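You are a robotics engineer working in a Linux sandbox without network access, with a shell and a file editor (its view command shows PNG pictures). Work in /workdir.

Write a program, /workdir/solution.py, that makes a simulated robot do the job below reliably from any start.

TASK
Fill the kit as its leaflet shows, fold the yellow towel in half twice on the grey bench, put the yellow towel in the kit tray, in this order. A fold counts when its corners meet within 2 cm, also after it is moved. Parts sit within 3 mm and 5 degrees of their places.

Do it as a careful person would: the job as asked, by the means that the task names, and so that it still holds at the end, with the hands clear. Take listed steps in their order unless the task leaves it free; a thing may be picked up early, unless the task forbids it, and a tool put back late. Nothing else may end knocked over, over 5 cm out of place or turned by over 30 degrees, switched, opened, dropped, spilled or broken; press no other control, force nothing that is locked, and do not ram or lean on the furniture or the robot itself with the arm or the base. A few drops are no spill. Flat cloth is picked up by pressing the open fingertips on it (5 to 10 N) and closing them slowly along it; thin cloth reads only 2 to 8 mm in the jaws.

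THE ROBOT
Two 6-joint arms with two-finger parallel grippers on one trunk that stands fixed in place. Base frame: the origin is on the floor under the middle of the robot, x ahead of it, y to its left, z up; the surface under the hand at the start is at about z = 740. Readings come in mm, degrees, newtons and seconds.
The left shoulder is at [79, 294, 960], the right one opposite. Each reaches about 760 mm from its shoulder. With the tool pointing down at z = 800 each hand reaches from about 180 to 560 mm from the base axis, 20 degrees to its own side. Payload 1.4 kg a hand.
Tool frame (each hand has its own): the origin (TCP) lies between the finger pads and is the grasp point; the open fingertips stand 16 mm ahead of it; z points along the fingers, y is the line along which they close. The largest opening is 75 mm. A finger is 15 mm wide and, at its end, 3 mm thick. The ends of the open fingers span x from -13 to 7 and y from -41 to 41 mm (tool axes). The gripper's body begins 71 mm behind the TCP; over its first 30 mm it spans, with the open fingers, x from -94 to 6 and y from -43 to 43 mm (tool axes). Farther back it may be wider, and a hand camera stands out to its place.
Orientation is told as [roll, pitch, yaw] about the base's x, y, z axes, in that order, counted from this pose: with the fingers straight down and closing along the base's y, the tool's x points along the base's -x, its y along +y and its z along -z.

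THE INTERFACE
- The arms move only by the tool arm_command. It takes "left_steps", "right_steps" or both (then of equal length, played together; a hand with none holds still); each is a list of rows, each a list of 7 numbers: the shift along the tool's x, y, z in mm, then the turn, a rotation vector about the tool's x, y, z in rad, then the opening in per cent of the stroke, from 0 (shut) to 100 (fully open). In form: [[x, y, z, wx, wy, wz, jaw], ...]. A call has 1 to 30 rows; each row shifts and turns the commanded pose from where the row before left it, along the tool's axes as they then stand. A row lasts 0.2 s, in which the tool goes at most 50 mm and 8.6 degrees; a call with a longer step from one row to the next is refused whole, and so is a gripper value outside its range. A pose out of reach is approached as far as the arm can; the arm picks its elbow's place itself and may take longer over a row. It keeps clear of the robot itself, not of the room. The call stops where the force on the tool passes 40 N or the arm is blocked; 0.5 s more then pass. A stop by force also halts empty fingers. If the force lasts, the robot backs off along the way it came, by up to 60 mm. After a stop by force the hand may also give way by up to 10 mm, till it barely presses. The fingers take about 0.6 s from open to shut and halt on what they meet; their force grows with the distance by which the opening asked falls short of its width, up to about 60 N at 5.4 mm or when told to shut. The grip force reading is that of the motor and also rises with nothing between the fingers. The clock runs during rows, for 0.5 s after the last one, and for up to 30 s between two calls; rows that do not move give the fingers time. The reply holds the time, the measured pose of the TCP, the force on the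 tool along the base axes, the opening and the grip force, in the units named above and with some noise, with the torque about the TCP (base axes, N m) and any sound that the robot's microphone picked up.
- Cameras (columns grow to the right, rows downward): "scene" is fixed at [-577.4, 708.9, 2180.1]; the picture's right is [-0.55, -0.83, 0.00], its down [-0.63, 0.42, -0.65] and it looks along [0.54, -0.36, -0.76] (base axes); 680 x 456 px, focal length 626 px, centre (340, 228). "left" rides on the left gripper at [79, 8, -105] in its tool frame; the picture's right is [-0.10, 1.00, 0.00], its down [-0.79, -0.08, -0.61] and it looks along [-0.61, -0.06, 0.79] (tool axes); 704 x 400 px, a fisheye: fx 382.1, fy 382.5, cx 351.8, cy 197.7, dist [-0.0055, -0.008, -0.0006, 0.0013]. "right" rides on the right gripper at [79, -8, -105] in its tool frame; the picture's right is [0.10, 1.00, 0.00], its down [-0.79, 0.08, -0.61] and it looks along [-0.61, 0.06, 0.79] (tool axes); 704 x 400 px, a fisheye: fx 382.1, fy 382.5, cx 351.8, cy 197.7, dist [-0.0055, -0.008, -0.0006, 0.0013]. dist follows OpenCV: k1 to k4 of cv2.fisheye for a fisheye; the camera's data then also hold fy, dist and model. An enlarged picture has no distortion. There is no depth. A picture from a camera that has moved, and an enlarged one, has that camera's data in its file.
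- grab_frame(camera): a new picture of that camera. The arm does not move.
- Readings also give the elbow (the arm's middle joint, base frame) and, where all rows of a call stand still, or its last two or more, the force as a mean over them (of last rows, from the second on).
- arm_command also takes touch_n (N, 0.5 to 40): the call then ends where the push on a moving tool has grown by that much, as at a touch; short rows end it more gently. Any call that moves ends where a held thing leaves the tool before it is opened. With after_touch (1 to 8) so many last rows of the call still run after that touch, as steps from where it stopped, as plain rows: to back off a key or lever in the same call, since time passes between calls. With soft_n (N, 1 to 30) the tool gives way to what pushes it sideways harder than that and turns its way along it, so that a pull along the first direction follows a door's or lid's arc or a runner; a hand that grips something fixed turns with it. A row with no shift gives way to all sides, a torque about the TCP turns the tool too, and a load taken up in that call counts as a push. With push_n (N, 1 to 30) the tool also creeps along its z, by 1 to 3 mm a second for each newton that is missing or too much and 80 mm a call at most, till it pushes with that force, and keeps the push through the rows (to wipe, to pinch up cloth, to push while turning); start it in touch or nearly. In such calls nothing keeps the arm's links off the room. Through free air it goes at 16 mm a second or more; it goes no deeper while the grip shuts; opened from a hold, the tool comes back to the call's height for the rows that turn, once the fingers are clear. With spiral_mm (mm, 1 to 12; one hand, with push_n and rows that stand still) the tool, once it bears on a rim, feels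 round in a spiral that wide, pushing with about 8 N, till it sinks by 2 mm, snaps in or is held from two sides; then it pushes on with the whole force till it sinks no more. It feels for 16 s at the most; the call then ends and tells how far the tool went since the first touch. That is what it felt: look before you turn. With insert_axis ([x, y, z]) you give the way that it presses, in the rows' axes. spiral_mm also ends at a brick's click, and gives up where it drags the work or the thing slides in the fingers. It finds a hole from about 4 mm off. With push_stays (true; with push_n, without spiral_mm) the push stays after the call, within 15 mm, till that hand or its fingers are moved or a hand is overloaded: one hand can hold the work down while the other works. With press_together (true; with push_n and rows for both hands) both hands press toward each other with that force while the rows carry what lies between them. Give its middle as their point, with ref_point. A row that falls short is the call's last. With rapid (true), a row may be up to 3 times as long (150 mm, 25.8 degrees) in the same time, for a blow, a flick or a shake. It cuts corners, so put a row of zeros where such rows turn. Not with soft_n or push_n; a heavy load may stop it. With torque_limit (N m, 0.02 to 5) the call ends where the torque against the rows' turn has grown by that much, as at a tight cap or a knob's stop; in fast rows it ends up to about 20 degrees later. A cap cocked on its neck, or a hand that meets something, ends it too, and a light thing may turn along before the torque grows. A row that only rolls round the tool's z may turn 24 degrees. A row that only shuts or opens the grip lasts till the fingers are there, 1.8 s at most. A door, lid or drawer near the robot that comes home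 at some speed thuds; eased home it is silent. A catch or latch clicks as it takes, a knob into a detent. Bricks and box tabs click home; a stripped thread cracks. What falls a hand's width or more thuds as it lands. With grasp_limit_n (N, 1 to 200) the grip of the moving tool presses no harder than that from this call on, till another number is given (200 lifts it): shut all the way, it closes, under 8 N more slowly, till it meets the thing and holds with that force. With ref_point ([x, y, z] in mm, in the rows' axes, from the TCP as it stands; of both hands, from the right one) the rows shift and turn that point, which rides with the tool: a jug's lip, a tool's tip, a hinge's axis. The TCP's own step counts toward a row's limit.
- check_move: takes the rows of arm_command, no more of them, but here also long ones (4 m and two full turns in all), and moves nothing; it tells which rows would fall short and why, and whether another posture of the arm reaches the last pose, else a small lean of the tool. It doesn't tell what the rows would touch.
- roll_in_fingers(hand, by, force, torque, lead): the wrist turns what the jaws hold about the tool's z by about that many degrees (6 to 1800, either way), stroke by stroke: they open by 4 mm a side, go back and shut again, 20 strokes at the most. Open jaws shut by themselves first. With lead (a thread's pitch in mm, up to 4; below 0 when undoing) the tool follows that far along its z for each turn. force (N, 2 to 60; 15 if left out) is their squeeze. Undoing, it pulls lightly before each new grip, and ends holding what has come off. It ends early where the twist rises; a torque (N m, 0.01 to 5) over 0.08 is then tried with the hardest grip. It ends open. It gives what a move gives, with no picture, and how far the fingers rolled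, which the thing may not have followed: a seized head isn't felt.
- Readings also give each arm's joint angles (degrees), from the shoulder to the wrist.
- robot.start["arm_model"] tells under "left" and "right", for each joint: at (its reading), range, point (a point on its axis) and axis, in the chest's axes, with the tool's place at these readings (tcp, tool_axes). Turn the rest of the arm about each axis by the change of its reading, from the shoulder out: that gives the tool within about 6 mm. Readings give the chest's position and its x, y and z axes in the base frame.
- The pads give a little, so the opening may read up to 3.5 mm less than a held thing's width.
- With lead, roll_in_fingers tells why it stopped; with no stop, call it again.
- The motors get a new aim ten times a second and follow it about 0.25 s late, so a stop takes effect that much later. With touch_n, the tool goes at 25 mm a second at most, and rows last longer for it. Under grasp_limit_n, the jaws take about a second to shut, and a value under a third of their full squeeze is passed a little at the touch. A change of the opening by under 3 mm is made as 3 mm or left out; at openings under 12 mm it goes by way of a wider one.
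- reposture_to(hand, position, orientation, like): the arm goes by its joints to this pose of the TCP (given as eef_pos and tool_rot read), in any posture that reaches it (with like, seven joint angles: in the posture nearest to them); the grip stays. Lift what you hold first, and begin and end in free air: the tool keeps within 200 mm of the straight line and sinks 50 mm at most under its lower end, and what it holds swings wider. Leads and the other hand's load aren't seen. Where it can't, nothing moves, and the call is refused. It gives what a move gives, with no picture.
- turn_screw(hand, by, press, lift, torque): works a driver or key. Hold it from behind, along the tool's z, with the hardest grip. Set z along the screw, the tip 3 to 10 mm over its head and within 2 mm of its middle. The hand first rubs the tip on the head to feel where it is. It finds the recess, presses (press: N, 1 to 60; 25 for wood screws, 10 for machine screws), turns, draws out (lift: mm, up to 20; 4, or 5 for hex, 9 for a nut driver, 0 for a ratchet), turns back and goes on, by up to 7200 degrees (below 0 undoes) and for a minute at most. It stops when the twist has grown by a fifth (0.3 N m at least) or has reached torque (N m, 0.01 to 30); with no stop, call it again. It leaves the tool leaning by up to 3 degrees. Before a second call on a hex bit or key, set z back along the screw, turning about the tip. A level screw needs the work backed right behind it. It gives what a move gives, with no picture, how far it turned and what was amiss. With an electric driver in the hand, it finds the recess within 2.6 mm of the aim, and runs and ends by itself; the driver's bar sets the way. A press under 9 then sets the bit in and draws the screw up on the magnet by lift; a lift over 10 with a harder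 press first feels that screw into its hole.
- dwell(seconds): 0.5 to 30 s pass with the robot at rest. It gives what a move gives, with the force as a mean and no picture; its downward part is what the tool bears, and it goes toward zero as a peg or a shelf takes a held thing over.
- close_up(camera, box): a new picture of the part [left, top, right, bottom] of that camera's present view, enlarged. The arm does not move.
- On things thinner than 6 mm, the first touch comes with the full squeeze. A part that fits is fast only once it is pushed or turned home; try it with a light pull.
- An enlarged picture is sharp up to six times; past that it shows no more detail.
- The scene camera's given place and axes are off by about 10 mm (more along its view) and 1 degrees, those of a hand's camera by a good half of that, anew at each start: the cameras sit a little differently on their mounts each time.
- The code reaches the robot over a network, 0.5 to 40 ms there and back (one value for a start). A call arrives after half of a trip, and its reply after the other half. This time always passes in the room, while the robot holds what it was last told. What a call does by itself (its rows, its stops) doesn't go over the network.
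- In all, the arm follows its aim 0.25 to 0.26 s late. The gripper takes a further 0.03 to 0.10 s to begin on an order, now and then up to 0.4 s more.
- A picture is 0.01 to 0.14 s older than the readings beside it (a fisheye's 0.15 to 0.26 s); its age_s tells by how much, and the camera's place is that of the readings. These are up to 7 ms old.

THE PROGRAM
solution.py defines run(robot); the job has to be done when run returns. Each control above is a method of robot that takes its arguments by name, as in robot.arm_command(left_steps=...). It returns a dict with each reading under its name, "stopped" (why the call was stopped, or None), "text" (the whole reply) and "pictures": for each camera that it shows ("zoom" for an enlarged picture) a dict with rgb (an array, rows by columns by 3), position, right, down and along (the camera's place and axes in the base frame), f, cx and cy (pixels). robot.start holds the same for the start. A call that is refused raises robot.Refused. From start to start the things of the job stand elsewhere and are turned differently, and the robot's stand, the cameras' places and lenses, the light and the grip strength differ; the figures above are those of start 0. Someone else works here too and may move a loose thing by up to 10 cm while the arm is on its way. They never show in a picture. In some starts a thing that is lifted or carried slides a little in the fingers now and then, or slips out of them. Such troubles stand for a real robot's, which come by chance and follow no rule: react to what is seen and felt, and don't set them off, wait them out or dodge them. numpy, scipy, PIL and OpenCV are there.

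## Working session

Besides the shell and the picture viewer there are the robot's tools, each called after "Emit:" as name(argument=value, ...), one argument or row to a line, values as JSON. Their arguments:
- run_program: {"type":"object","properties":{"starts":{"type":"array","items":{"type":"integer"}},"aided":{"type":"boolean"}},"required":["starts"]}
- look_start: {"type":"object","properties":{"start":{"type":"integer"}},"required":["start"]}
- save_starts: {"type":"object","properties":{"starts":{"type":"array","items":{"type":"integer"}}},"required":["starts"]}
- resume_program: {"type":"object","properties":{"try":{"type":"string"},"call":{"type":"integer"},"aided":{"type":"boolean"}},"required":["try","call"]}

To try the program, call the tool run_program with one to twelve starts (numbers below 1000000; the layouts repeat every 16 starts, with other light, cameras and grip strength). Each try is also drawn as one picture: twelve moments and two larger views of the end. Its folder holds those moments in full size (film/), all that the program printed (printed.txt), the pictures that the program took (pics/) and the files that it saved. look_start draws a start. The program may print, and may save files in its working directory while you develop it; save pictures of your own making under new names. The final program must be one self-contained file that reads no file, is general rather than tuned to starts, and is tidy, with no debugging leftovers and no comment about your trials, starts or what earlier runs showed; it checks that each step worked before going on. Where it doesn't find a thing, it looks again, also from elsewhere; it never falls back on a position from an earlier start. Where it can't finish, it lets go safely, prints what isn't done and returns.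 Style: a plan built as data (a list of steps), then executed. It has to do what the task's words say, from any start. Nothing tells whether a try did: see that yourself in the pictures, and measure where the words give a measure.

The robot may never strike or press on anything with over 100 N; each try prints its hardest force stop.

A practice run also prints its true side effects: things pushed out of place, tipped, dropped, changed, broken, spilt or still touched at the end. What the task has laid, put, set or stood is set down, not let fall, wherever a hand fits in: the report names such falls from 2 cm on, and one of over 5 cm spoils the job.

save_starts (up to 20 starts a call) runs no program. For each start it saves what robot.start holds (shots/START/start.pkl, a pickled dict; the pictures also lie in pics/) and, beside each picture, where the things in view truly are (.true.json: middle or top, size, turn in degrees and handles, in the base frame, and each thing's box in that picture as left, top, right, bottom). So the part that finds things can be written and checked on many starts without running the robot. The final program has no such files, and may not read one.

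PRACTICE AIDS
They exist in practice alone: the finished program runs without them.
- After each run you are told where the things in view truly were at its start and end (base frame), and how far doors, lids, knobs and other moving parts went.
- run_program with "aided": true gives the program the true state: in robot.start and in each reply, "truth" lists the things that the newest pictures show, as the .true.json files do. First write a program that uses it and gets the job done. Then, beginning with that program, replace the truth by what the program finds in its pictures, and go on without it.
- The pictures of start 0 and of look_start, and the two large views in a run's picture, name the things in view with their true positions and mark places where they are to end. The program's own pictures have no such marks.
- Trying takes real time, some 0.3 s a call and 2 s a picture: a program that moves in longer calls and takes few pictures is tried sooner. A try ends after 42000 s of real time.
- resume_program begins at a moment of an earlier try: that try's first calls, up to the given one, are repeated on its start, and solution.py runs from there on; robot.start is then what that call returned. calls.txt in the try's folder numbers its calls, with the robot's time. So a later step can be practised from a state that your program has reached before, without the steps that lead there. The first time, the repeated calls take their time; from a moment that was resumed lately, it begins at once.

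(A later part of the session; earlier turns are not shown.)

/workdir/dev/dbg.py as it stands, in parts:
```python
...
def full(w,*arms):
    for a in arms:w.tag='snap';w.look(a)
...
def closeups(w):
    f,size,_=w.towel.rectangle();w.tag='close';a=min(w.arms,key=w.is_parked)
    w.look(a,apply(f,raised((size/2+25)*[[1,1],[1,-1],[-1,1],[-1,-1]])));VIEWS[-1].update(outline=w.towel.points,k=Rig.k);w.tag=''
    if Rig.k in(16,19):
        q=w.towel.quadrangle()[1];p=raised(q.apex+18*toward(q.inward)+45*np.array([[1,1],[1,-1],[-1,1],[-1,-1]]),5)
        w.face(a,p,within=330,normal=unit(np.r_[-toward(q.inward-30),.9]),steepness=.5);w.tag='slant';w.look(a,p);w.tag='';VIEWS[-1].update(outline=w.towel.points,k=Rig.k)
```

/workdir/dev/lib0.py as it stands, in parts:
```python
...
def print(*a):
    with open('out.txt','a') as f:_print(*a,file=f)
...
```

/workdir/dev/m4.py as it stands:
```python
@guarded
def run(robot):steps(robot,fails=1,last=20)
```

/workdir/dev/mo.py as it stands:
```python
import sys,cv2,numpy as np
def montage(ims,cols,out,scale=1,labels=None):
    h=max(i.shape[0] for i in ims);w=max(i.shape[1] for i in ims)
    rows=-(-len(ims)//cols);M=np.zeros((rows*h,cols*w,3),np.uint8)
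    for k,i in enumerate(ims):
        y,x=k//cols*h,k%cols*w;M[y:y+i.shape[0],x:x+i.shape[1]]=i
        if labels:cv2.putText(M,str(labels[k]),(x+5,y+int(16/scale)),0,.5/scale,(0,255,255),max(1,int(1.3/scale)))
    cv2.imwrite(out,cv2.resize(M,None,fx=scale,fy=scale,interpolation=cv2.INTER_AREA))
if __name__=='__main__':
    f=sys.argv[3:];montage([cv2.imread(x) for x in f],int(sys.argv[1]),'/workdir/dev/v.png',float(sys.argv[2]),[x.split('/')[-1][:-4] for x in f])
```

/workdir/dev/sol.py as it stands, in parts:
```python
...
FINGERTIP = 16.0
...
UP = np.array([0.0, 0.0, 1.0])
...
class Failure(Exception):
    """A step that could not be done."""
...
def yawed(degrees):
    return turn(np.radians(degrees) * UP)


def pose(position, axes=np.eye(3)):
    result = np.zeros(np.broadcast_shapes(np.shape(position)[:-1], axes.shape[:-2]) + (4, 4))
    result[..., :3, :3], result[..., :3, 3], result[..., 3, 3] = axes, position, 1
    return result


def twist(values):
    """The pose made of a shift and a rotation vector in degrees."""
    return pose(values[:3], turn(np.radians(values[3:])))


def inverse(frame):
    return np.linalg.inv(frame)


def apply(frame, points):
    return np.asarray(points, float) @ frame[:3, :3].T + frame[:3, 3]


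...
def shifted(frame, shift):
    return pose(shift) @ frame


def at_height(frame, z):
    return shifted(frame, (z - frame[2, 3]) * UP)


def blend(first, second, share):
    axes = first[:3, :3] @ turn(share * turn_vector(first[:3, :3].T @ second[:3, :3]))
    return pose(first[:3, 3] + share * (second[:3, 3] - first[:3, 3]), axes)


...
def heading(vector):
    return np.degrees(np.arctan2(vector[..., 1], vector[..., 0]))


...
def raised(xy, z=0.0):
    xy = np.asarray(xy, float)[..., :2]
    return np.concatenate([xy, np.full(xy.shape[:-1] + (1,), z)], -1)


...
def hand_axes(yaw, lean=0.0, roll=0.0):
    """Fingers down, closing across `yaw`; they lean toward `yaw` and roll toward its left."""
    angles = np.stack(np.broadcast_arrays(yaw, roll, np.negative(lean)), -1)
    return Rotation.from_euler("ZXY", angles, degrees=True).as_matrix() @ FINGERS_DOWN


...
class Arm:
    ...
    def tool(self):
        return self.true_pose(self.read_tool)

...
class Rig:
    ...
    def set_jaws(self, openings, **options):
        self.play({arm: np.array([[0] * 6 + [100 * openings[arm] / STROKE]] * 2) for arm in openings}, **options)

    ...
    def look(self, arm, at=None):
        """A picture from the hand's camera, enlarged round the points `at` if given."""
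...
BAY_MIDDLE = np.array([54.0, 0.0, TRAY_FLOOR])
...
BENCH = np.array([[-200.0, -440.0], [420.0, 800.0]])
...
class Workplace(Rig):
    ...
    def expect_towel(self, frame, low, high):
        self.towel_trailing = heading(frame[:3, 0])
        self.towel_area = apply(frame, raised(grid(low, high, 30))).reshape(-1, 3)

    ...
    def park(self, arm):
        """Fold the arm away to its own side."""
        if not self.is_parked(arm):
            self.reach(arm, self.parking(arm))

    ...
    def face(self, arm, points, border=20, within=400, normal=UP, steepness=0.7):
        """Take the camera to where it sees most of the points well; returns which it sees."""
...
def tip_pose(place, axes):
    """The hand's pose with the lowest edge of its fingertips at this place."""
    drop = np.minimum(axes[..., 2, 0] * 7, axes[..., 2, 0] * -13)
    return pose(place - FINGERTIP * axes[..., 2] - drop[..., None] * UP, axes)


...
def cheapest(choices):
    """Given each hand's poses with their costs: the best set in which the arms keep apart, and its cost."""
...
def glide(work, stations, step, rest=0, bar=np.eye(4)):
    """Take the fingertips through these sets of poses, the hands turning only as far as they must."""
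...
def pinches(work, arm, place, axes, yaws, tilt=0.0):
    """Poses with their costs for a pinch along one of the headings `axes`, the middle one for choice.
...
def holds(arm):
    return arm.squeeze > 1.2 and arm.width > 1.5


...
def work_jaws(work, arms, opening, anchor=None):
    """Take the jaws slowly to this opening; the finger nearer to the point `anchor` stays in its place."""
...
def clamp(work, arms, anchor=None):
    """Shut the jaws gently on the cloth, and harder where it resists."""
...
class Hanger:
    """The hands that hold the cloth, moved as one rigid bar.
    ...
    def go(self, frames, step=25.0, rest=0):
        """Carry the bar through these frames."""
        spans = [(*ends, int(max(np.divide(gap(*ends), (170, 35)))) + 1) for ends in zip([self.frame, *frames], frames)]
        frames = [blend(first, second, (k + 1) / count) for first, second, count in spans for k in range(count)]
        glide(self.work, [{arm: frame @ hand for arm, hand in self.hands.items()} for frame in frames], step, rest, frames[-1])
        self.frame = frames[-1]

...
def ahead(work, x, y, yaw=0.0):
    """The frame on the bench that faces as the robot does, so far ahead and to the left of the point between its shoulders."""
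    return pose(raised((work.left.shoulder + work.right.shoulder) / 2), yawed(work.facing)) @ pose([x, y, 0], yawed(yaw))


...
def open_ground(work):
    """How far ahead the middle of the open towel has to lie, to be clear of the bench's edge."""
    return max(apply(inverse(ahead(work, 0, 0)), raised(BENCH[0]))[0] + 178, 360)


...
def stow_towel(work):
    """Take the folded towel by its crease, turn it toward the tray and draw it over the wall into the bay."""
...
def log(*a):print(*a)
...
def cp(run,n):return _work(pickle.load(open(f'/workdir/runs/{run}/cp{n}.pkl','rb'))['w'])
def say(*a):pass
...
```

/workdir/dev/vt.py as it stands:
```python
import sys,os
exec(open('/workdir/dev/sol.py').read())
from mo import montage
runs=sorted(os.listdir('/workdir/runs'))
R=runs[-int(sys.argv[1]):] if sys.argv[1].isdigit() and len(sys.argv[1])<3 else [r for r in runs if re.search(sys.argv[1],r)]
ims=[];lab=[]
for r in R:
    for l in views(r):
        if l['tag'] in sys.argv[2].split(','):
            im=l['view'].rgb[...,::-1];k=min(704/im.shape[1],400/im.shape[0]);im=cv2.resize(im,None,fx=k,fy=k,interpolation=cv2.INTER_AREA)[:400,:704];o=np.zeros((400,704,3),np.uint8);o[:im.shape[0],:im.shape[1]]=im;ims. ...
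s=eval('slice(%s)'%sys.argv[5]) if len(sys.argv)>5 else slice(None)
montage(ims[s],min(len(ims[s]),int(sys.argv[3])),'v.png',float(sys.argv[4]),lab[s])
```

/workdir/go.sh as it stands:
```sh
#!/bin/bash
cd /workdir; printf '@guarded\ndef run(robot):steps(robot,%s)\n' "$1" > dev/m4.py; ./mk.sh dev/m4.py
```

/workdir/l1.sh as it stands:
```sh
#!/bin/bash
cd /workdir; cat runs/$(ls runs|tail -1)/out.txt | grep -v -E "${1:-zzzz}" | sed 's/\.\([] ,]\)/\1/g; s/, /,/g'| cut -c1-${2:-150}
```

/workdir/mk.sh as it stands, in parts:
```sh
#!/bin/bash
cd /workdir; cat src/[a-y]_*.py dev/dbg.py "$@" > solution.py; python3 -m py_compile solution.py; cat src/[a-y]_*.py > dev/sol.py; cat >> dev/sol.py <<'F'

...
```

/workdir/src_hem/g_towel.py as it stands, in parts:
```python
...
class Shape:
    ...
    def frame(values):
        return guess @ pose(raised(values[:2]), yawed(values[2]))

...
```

View /workdir/dev/v.png

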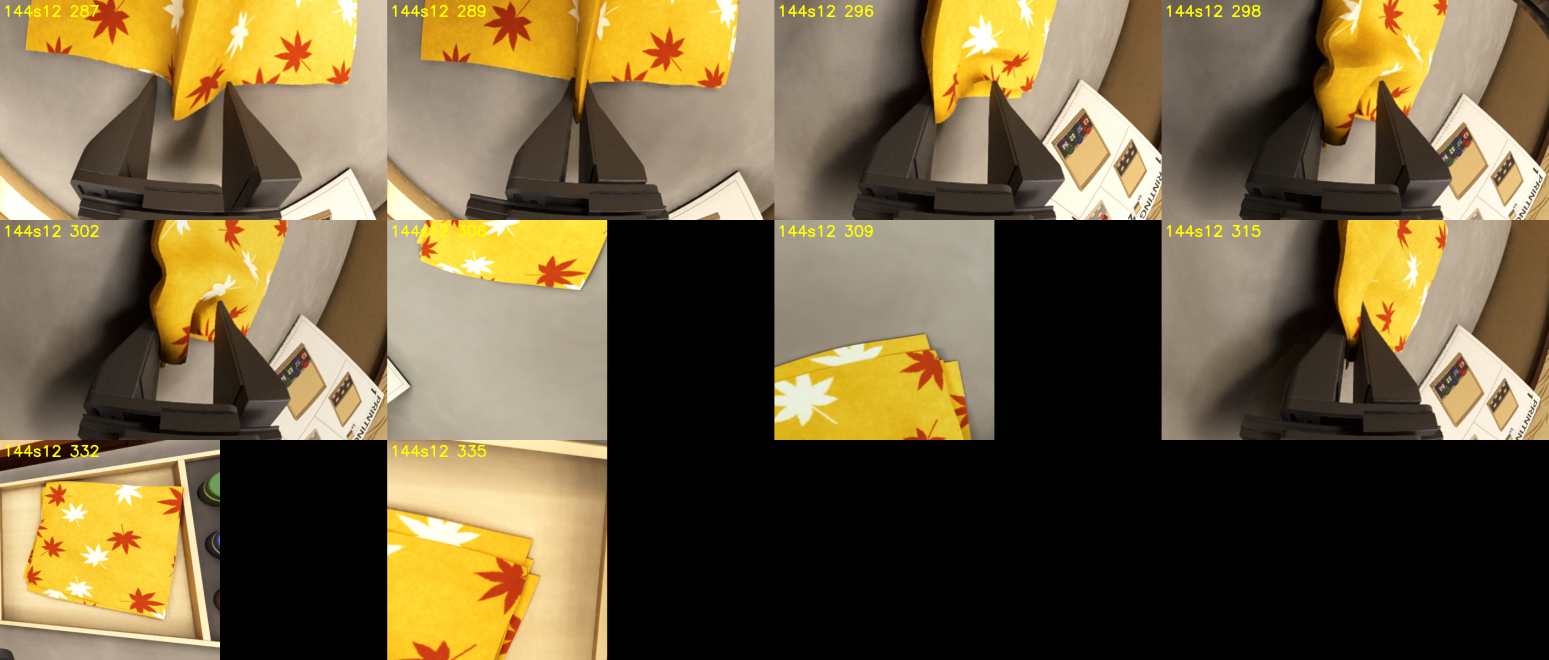

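```bash
cd /workdir && ./ed <<'EOF'
i=F('i')
i.rep("[16, 3, 0]","[16, 5, 0]")
i.rep("[width - 22, 3, 17]","[width - 24, 5, 17]")
i.sub("def change_grip","def check_fold",'''def release_stack(work):
    """Let go of the folded towel; the right hand stays open round its crease."""
    (left, right), bar = work.arms, pose(np.zeros(3), yawed(work.towel_trailing))
    work.expect_towel(shifted(bar, raised(apply(right.tool, FINGERTIP * UP))), [20, -45], [165, 160])
    work.set_jaws({left: 18})
    shifts = apply(bar, [[-30, 5, 26], [-30, 45, 70], [0, 70, 110]])
    glide(work, [{left: shifted(left.aim, shift), right: right.aim} for shift in shifts], 12, 0, bar)
    work.set_jaws({left: 0})
    work_jaws(work, [right], 22, right.tool[:3, 3] - 100 * UP)
    say(work, 'alone')
    full(work, right)


''')
i.sub("def stow_towel","def pat_towel",'''def stow_towel(work):
    """Take the folded towel by its crease, turn it toward the tray and draw it over the wall into the bay."""
    arm = work.right
    work.park(work.left)
    clamp(work, [arm], arm.tool[:3, 3] - 100 * UP)
    full(work, arm)
    if not holds(arm):
        raise Failure("the fingers did not catch the folded towel")
    hanger = Hanger(work, [arm], work.towel_trailing)
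    end = work.tray @ pose(BAY_MIDDLE + [54, -52, 0], yawed(90))
    first = (inverse(end) @ hanger.frame)[:2, 3]
    log('first', first)
    stations = [(*first, 40, -30), (205, -100, 88, 5), (135, -70, 88, 12), (65, -35, 58, 12), (0, 0, 24, 8)]
    for x, y, z, yaw in stations:
        hanger.go([end @ twist([x, y, z, 0, 0, yaw])], 12, 1)
        p = apply(hanger.frame, [[x, y, h] for x in (-40, 150) for y in (-40, 150) for h in (10, -z)]);work.face(work.left, p, within=700, steepness=.4);work.tag = 'snap';work.look(work.left, p)
        say(work, 'way')
    work_jaws(work, hanger.hands, 20, hanger.frame[:3, 3] - 100 * UP)
    hanger.go([hanger.frame @ pose([-x, 0, z]) for x, z in ((40, 20), (65, 58))], 8)
    say(work, 'out')
    work.expect_towel(work.tray @ pose(BAY_MIDDLE, yawed(90)), [-130, -120], [130, 120])


''')
F('j').rep("change_grip","release_stack")
EOF
grep -n "BAY_MIDDLE =" src/*.py; ./go.sh 'fails=1,last=20'
```

```text
src/b_tray.py:9:BAY_MIDDLE = np.array([54.0, 0.0, TRAY_FLOOR])
```

Emit:
resume_program(
  try="139_start12",
  call=277,
  aided=true,
)

```text
start 12: the program ran to its end; ended at 777 s after 68 calls; force stops 0; side effects: none; picture: runs/145_start12/film.png
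truly, at the start (base frame, mm): red plum stamp middle [544.0, -384.0, 760.0], turned -145.0 degrees; blue wave stamp middle [236.0, -366.0, 760.0], turned -152.0 degrees; green pine stamp middle [437.0, -390.0, 760.0], turned 10.0 degrees; purple iris stamp middle [486.0, -334.0, 760.0], turned -20.0 degrees; red ink jar middle [313.0, -261.0, 760.0], turned 162.0 degrees; blue ink jar middle [334.0, -370.0, 760.0], turned -70.0 degrees; green ink jar middle [480.0, -277.0, 760.0], turned 2.0 degrees; yellow towel middle [368.0, 324.0, 759.0], its own corners [[394.0, 341.0, 741.0], [380.0, 239.0, 746.0], [397.0, 271.0, 793.0], [275.0, 432.0, 741.0]], 26% lying open; grey bench top [535.0, 80.0, 740.0], turned 90.0 degrees; kit tray top [449.0, -105.0, 745.0], turned 90.0 degrees; kit tray middle [395.0, -105.0, 753.0], turned -90.0 degrees
truly, at the end (base frame, mm): red plum stamp middle [265.0, -320.0, 765.0], turned -90.0 degrees; blue wave stamp middle [264.0, -372.0, 765.0], turned -90.0 degrees; green pine stamp middle [263.0, -424.0, 765.0], turned -90.0 degrees; purple iris stamp middle [262.0, -477.0, 765.0], turned -91.0 degrees; red ink jar middle [315.0, -334.0, 765.0], turned 56.0 degrees; blue ink jar middle [314.0, -399.0, 765.0], turned -41.0 degrees; green ink jar middle [314.0, -463.0, 765.0], turned -75.0 degrees; yellow towel middle [484.0, -397.0, 752.0], its own corners [[574.0, -394.0, 785.0], [575.0, -383.0, 785.0], [577.0, -384.0, 789.0], [564.0, -396.0, 787.0]], 25% lying open; grey bench top [535.0, 80.0, 740.0], turned 90.0 degrees; kit tray top [453.0, -400.0, 745.0], turned 90.0 degrees; kit leaflet middle [728.0, -167.0, 873.0], turned -96.0 degrees; kit tray middle [399.0, -399.0, 753.0], turned -90.0 degrees
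```

```bash
cd /workdir && ./l1.sh 'CP next'; cd dev; python3 vt.py 1 snap,close,slant 4 0.55 2,20
```

```text
277: F2 71 ['l',-48,33,'r',-48,-21]
283: pinch 'l',3.4
284: tent [-62 5 80] [[39,-138,8],[38,-138,6],[44,146,1],[45,142,6]]
288: pinch 'r',4.8
288: ridge 4.8 [[-62,5,80],[53,4,16]] [[43,-129,8],[41,-128,6],[54,118,1],[53,116,5]]
291: hung 3.2/23.6N z145 4.8/10.6N z138 [174,113,6] [[0,-15,5],[38,37,17],[45,38,46]] SPREAD 81
292: laid 3.2/24.0N z12 4.8/11.1N z16 [108,24,1] [[2,19,0],[5,10,2],[-10,2,9]] SPREAD 23
297: alone 0.0/40.1N z119 22.4/0.0N z18 [109,24,1] [[3,19,0],[5,11,1],[-9,2,9]] SPREAD 23
301: shape 0.13 [-9 49] 31 [202 158] 6 [90,8,4,73] [109,24,1] [[3,19,0],[5,11,1],[-9,2,9]] SPREAD 23
308: pinch 'r',4.8
309: first [322.6 114]
313: way 0.0/40.4N z229 4.8/10.4N z43 [96,14,1] [[3,20,0],[6,12,1],[-6,4,9]] SPREAD 20
316: way 0.0/39.3N z386 4.6/10.7N z88 [244,-39,17] [[2,-7,5],[4,2,7],[2,-6,13]] SPREAD 14
319: way 0.0/40.3N z272 4.6/10.4N z91 [242,-140,32] [[0,-9,2],[3,-1,8],[-1,-10,10]] SPREAD 14
322: way 0.0/40.2N z339 4.6/11.1N z60 [226,-229,22] [[2,9,2],[-2,-4,9],[7,6,11]] SPREAD 15
326: way 0.0/40.7N z368 4.6/10.6N z31 [184,-289,42] [[0,11,0],[2,9,4],[-10,0,4]] SPREAD 15
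328: out 0.0/40.2N z368 19.7/0.1N z88 [181,-289,44] [[1,11,0],[-10,-2,2],[3,9,5]] SPREAD 17
333: shape 0.25 [90 -285] 52 [171 158] 7 [7,3,10,3] [181,-289,44] [[1,11,0],[-10,-2,2],[3,9,5]] SPREAD 17
341: shape 0.25 [86 -291] 51 [166 159] 6 [5,6,9,5] [179,-289,45] [[1,11,0],[-10,-2,2],[3,10,4]] SPREAD 18
344: FAIL check the towel in the tray the towel is not inside the bay
345: real time 553
```

View /workdir/dev/v.png

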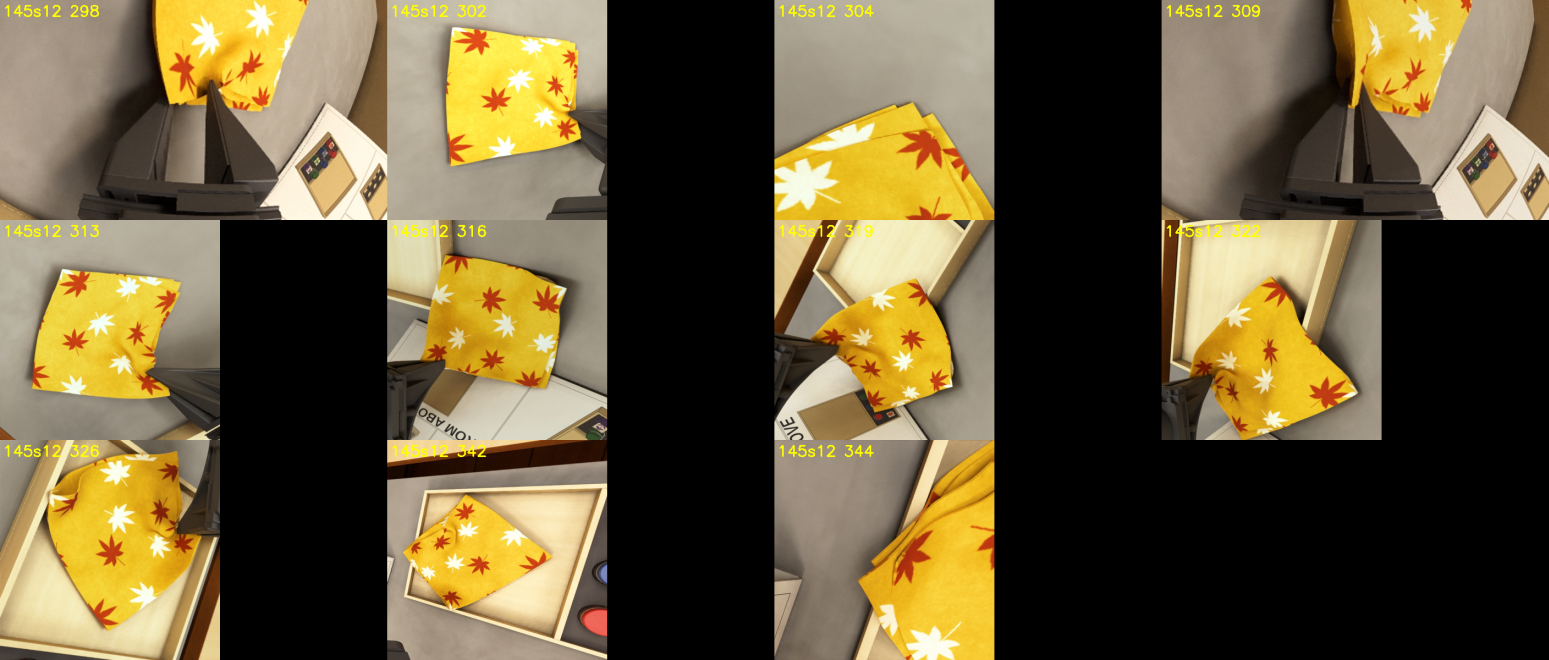

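```bash
cd /workdir && ./ed <<'EOF'
i=F('i')
i.sub("def release_stack","def check_fold",'''def way_in(work, distance, z):
    """Where the right hand holds the folded towel at this distance from its place in the bay.

    The towel is held off its middle and lags in turning, so the hand comes in slantwise and turned beyond square.
    """
    return work.tray @ pose(BAY_MIDDLE + [54 - distance / 3, distance - 52, z], yawed(106))


def turn_stack(work):
    """Turn the folded towel toward the tray and let go of it; the right hand stays open round its crease."""
    (left, right), hanger = work.arms, Hanger(work, [work.right], work.towel_trailing)
    work.set_jaws({left: 18})
    shifts = np.array([[-30, 5, 26], [-30, 45, 70], [0, 70, 110]]) @ hanger.frame[:3, :3].T
    glide(work, [{left: shifted(left.aim, shift), right: right.aim} for shift in shifts], 12, 0, hanger.frame)
    work.set_jaws({left: 0})
    work.park(left)
    say(work, 'alone')
    end = way_in(work, 228, 8)
    hanger.go([at_height(blend(hanger.frame, end, share), z) for share, z in ((0, 45), (0.5, 45))] + [end], 10, 1)
    work_jaws(work, [right], 20, right.tool[:3, 3] - 100 * UP)
    work.expect_towel(end @ pose(np.zeros(3), yawed(-20)), [20, -55], [165, 160])
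    say(work, 'turned')
    full(work, right)


''')
i.sub("def stow_towel","def pat_towel",'''def stow_towel(work):
    """Take the folded towel by its crease and draw it over the tray's wall into the bay."""
    arm = work.right
    work.park(work.left)
    clamp(work, [arm], arm.tool[:3, 3] - 100 * UP)
    if not holds(arm):
        raise Failure("the fingers did not catch the folded towel")
    hanger = Hanger(work, [arm], heading(way_in(work, 0, 0)[:3, 0]))
    hanger.go([way_in(work, *station) for station in ((240, 50), (205, 86), (135, 86), (65, 58), (0, 24))], 12, 1)
    work_jaws(work, hanger.hands, 20, hanger.frame[:3, 3] - 100 * UP)
    hanger.go([hanger.frame @ pose([-x, 0, z]) for x, z in ((40, 20), (65, 58))], 8)
    say(work, 'out')
    work.expect_towel(work.tray @ pose(BAY_MIDDLE, yawed(90)), [-130, -120], [130, 120])


''')
F('j').rep('"let go of the folded towel", release_stack','"turn the folded towel toward the tray", turn_stack')
F('dev/dbg.py').rep("    w.look(a,apply(f,raised((size/2+25)*[[1,1],[1,-1],[-1,1],[-1,-1]])))","    w.look(a,raised(np.r_[w.towel.points-25,w.towel.points+25,w.towel.points+[25,-25],w.towel.points-[25,-25]]))")
EOF
./go.sh 'fails=3'; cd dev; cat r2.py | head -30
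```

```text
exec(open('sol.py').read());exec(open('fake.py').read())
import sys,time
for s in sys.argv[1].split(','):
    run='134_start'+s;n=[int(l.split(':')[0]) for l in open(f'../runs/{run}/out.txt') if 'CP next 11' in l][0]
    w=cp(run,n);w.robot=Fake(w);print(run,open_ground(w),free_stretch(w))
    if 's' in sys.argv[2]:
      for t in (0,180):
        rect(w,apply(ahead(w,open_ground(w),50,t),[25,0,0])[:2],w.facing+t,(270,335));q=w.towel.quadrangle()
        for k in (0,3):smooth(w,q[k].tip,q[k-2].tip);w.robot.quiet=True;clear_hands(w);w.robot.quiet=False
    if 'f' in sys.argv[2]:
      rect(w,ahead(w,open_ground(w),50)[:2,3],w.facing,(315,335));fold_once(w)
      c=ahead(w,.75*open_ground(w)+85,10,-48);rect(w,c[:2,3],w.facing-48,(157,335));fold_again(w)
      change_grip(w);c=ahead(w,open_ground(w)/2+110,-85,42)@pose([56,0,0]);rect(w,c[:2,3],w.facing+42,(168,157));stow_towel(w)
```

```bash
cd /workdir/dev && sed -i 's/change_grip(w);/turn_stack(w);/' r2.py && python3 r2.py 1,7,6 f 2>&1 | cut -c1-170 | tail -40; cat fake.py | head -30
```

```text
27 apart 119 | [-221  575  204] (65, 0) sl 11 rm 9 | [ -11 -126   12] (-46, -14) sl 52 rm 4
-- alone
17 apart 502 | [-221  575  204] (65, 0) sl 11 rm 9 | [  36 -121   11] (22, -7) sl 16 rm 5
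6 apart 517 | [-221  575  204] (65, 0) sl 11 rm 9 | [  34 -112   20] (22, -6) sl 16 rm 10
-- turned
6 apart 519 | [-221  575  204] (65, 0) sl 11 rm 9 | [  37 -123   11] (22, -7) sl 16 rm 10
pinch ('r', 4)
30 apart 515 | [-221  575  204] (65, 0) sl 11 rm 9 | [ 111 -352   27] (23, -3) sl 10 rm 8
6 apart 574 | [-221  575  204] (65, 0) sl 11 rm 9 | [ 112 -361   27] (23, -3) sl 10 rm 8
11 apart 575 | [-221  575  204] (65, 0) sl 11 rm 9 | [ 127 -415   92] (22, -4) sl 7 rm 5
-- out
134_start7 412.73986182384186 (np.float64(284.73986182384186), 550)
19 apart 428 | [-19 292  81] (90, 0) sl 7 rm 5 | [-305 -571  207] (-66, 0) sl 16 rm 10
29 apart 270 | [-19 292  81] (90, 0) sl 32 rm 10 | [ -20 -193   80] (90, 0) sl 15 rm 10
8 apart 36 | [-15 169  54] (89, 0) sl 15 rm 10 | [-21 -73  53] (89, 0) sl 25 rm 10
4 apart 38 | [-19 170   8] (89, 0) sl 15 rm 10 | [-22 -74   7] (89, 0) sl 28 rm 10
2 apart 38 | [-20 170  -3] (89, 0) sl 15 rm 7 | [-22 -74  -4] (89, 0) sl 32 rm 6
7 apart 38 | [-20 170  -3] (89, 0) sl 15 rm 7 | [-22 -74  -4] (89, 0) sl 33 rm 6
13 apart 38 | [-20 170  -3] (89, 0) sl 15 rm 7 | [-22 -74  -4] (89, 0) sl 33 rm 6
pinch ('r', 4) ('l', 4)
F1 [('r', 89, 0), ('l', 89, 0)] ['', ''] 
13 apart 37 | [-19 173 166] (89, 0) sl 15 rm 7 | [-22 -75 166] (89, 0) sl 17 rm 6
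14 apart 36 | [147  64 148] (69, 0) sl 17 rm 10 | [  60 -167  148] (69, 0) sl 17 rm 10
-- hung
22 apart 39 | [-68 147   6] (69, 0) sl 7 rm 5 | [-154  -88    6] (69, -1) sl 11 rm 9
-- laid
9 apart 38 | [  6 151   7] (42, 0) sl 35 rm 9 | [-182  -14    8] (41, 0) sl 44 rm 10
-- turned
2 apart 39 | [  6 151   7] (42, 0) sl 61 rm 9 | [-182  -14    8] (41, 0) sl 44 rm 10
4 apart 36 | [-20 177  36] (41, 0) sl 57 rm 10 | [-204   14   38] (42, 7) sl 41 rm 10
8 apart 51 | [ 16 205 108] (41, 0) sl 13 rm 10 | [-239  -20  111] (41, 0) sl 31 rm 10
2 apart 89 | [ 16 205 108] (41, 0) sl 13 rm 10 | [-239  -20  111] (41, 0) sl 33 rm 10
-- free
F2 1103 [('l', -49, 21), ('r', -49, 0)]
Traceback (most recent call last):
  File "/workdir/dev/r2.py", line 12, in <module>
    c=ahead(w,.75*open_ground(w)+85,10,-48);rect(w,c[:2,3],w.facing-48,(157,335));fold_again(w)
                                                                                  ~~~~~~~~~~^^^
  File "<string>", line 2159, in fold_again
Failure: the doubled towel cannot be reached
# offline kinematic stand-in: exec after sol.py
class Fake:
    class Refused(Exception):pass
    def __init__(s,w):s.w=w;s.tr=[];s.quiet=False;s.c={};s.c0={a:a.command for a in w.arms}
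    def arm_command(s,**k):
        w=s.w;r={'stopped':None,'text':''};P={}
        n=max(len(k.get(a.hand+'_steps',[])) for a in w.arms)
        for a in w.arms:
            t=a.read_tool;c=s.c.setdefault(a,s.c0[a]);L=[]
            for row in k.get(a.hand+'_steps',[[0]*6+[a.jaw/.75]]*n):
                s.c[a]=c=c@pose(row[:3],turn(np.array(row[3:6])));t=c if apply(a.true_pose(c),16*UP)[2]>-4 else t;L.append(t)
            P[a]=a.true_pose(np.array(L))
            r[a.hand+'_eef_pos']=t[:3,3];r[a.hand+'_tool_rot']=Rotation.from_matrix(t[:3,:3]@FINGERS_DOWN).as_euler('xyz',degrees=True);r[a.hand+'_width']=max(row[6]*.75,0 if k.get('grasp_limit_n')==200 else 4);r[a.hand+'_grip_force']=20*(row[6]<5)
        ap=np.diag(arms_apart(*P.items())).min()
        s.tr.append(P)
        if not s.quiet:print(n,'apart %.0f'%ap,*[f"| {apply(P[a][-1],16*UP).round().astype(int)} {told({a:P[a][-1]})[0][1:]} sl {a.slack(P[a]).min():.0f} rm {hand_room(w,a,P[a]).min():.0f}" for a in w.arms])
        return r
def say(w,t,*a):print('--',t)
def rel(*a):return ''
def snap(*a):pass
def full(*a):pass
def C():return np.zeros(0)
SETTLE=[]
def lying_end(w,g,*a):return g
def see_towel(*a,**k):pass
def rect(w,c,yaw,size):
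    cells=grid([-400,-500],[500,800],CELL);l=apply(inverse(pose(raised(c),yawed(yaw))),raised(cells))
    w.towel=Shape((abs(l[...,:2])<np.array(size)/2).all(-1),cells[0,0],yaw,False,cells[...,0]>9999)
def tips(*a):return ['','']
def peek(*a):pass
```

```bash
cd /workdir/dev && cat > r5.py <<'E'
exec(open('sol.py').read());exec(open('fake.py').read())
import sys
for s in sys.argv[1].split(','):
    run='134_start'+s;n=[int(l.split(':')[0]) for l in open(f'../runs/{run}/out.txt') if 'CP next 11' in l][0]
    w=cp(run,n);A=inverse(ahead(w,0,0));print(run,round(open_ground(w)),'edge',apply(A,raised(BENCH[0]))[0].round(),'leaflet',apply(A,w.leaflet[0][:3,3]).round(),'default x',round(.75*open_ground(w)+85))
    for yaw in(-40,-48,-56,-64):
      o=[]
      for x in (345,370,395):
        for y in (-30,10,50):
          frame=ahead(w,x,y,yaw);width=157;crease=frame@pose([-width/2,0,0]);Y=heading(frame[:3,0])
          tools,cost=cheapest({w.left:pinches(w,w.left,apply(crease,[16,5,0]),Y+90,Y),w.right:pinches(w,w.right,apply(crease,[width-22,5,17]),Y+90,Y)})
          o.append(f'{cost:5.0f}')
        o.append('|')
      print(yaw,'near %.0f'%(168*abs(np.sin(np.radians(yaw)))+79*np.cos(np.radians(yaw))),*o)
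E
python3 r5.py 7,11,15,0,1
```

```text
134_start7 413 edge 235.0 leaflet [677. 153.   0.] default x 395
-40 near 169    66    66    84 |    66    88  1104 |   107  1103  1154 |
-48 near 178    68    69    71 |    68    70   107 |    72  1106  1187 |
-56 near 183    71    72    74 |    70    72    74 |    70    72  1157 |
-64 near 186    73    75    77 |    73    75    77 |    74    75    76 |
134_start11 412 edge 234.0 leaflet [ 663. -100.    0.] default x 394
-40 near 169    66    66    96 |    65    94  1104 |  1101  1102  1179 |
-48 near 178    68    70    71 |    68    70  1108 |    74  1106  1186 |
-56 near 183    71    72    74 |    70    72    74 |    71    74  1181 |
-64 near 186    74    76    77 |    74    76    77 |    74    76    77 |
134_start15 411 edge 233.0 leaflet [696.   9.   0.] default x 393
-40 near 169    65    65    84 |    66    85  1104 |  1095  1103  1172 |
-48 near 178    67    69    71 |    67    69  1108 |    71  1106  1187 |
-56 near 183    70    72    74 |    70    72    74 |    71    72  1181 |
-64 near 186    74    75    77 |    74    76    77 |    74    75    76 |
134_start0 367 edge 189.0 leaflet [637.  41.   0.] default x 360
-40 near 169    64    65    75 |    65    85  1104 |   105  1102  1163 |
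-48 near 178    67    69    71 |    67    69   105 |    71  1106  1189 |
-56 near 183    70    72    74 |    71    72    74 |    71    73  1167 |
-64 near 186    74    76    77 |    74    76    77 |    74    76    77 |
134_start1 360 edge 143.0 leaflet [582. -20.   0.] default x 355
-40 near 169    66    67    81 |    65    86  1103 |   102  1101  1155 |
-48 near 178    68    70    71 |    68    69   102 |    71  1105  1191 |
-56 near 183    70    72    73 |    71    72    73 |    71    71  1150 |
-64 near 186    73    75    76 |    73    75    76 |    73    75    76 |
```

```bash
cd /workdir && ./ed <<'EOF'
F('i').rep("+ 85, 10, -48)","+ 85, -6, -57)")
EOF
./go.sh 'fails=3'; cd dev; sed -i 's/85,10,-48/85,-6,-57/; s/facing-48/facing-57/' r2.py; python3 r2.py 7,1,6,0 f 2>&1 | cut -c1-170 | awk '/^1[0-9][0-9]_|F2/{print;next} /apart/{if($3<20||/sl -|rm -/||/rm [01]( |$)/)print prev" > "$0} /^--/{prev=$2}'
```

```text
134_start7 412.73986182384186 (np.float64(284.73986182384186), 550)
F2 74 [('l', -58, 36), ('r', -58, -15)]
laid > 15 apart 38 | [-200   10  120] (-46, 28) sl 42 rm -5 | [ -76 -129   10] (-47, -15) sl 38 rm 4
134_start1 360 (255, 550)
turned > 22 apart 49 | [ 92 184 109] (-137, -17) sl 1 rm -1 | [-192    1  114] (33, 9) sl 37 rm 4
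F2 73 [('l', -57, 33), ('r', -57, -21)]
laid > 15 apart 39 | [-139   12  120] (-48, 37) sl 40 rm -16 | [ -15 -126   11] (-47, -9) sl 40 rm 5
134_start6 381.40846591634204 (255, 550)
F2 74 [('l', -58, 36), ('r', -58, -15)]
turned > 6 apart 559 | [-273  775  203] (64, 0) sl 11 rm 9 | [ 40 -44  11] (22, -5) sl 0 rm -2
134_start0 367.07793872718054 (255, 550)
F2 74 [('l', -57, 36), ('r', -57, -15)]
hung > 22 apart 31 | [-130  -42   13] (-48, 40) sl 46 rm 8 | [ -52 -126   12] (-46, -11) sl 21 rm 1
laid > 19 apart 53 | [-177   14  120] (-48, 40) sl 36 rm -3 | [ -52 -126   12] (-46, -11) sl 50 rm 4
```

```bash
cd /workdir && ./ed <<'EOF'
F('i').sub("    shifts = np.array([[-30, 5, 26]","    work.set_jaws({left: 0})\n    work.park(left)","""    out = shifted(left.aim, hanger.frame[:3, :3] @ [-24, 12, 24])
    away = tip_pose(apply(hanger.frame, [20, 190, 100]), hand_axes(work.towel_trailing - 90, 24))
    glide(work, [{left: tool, right: right.aim} for tool in (out, away)], 12, 0, hanger.frame)
""")
EOF
./go.sh 'fails=3'; cd dev; python3 r2.py 7,1,0 f 2>&1 | cut -c1-170 | awk '/^1[0-9][0-9]_|F2/{print;next} /apart/{if($3<20||/sl -|rm -/||/rm [01]( |$)/)print prev" > "$0} /^--/{prev=$2}'
```

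```text
134_start7 412.73986182384186 (np.float64(284.73986182384186), 550)
F2 74 [('l', -58, 36), ('r', -58, -15)]
134_start1 360 (255, 550)
turned > 22 apart 49 | [ 92 184 109] (-137, -17) sl 1 rm -1 | [-192    1  114] (33, 9) sl 37 rm 4
F2 73 [('l', -57, 33), ('r', -57, -21)]
134_start0 367.07793872718054 (255, 550)
F2 74 [('l', -57, 36), ('r', -57, -15)]
hung > 22 apart 31 | [-130  -42   13] (-48, 40) sl 46 rm 8 | [ -52 -126   12] (-46, -11) sl 21 rm 1
```

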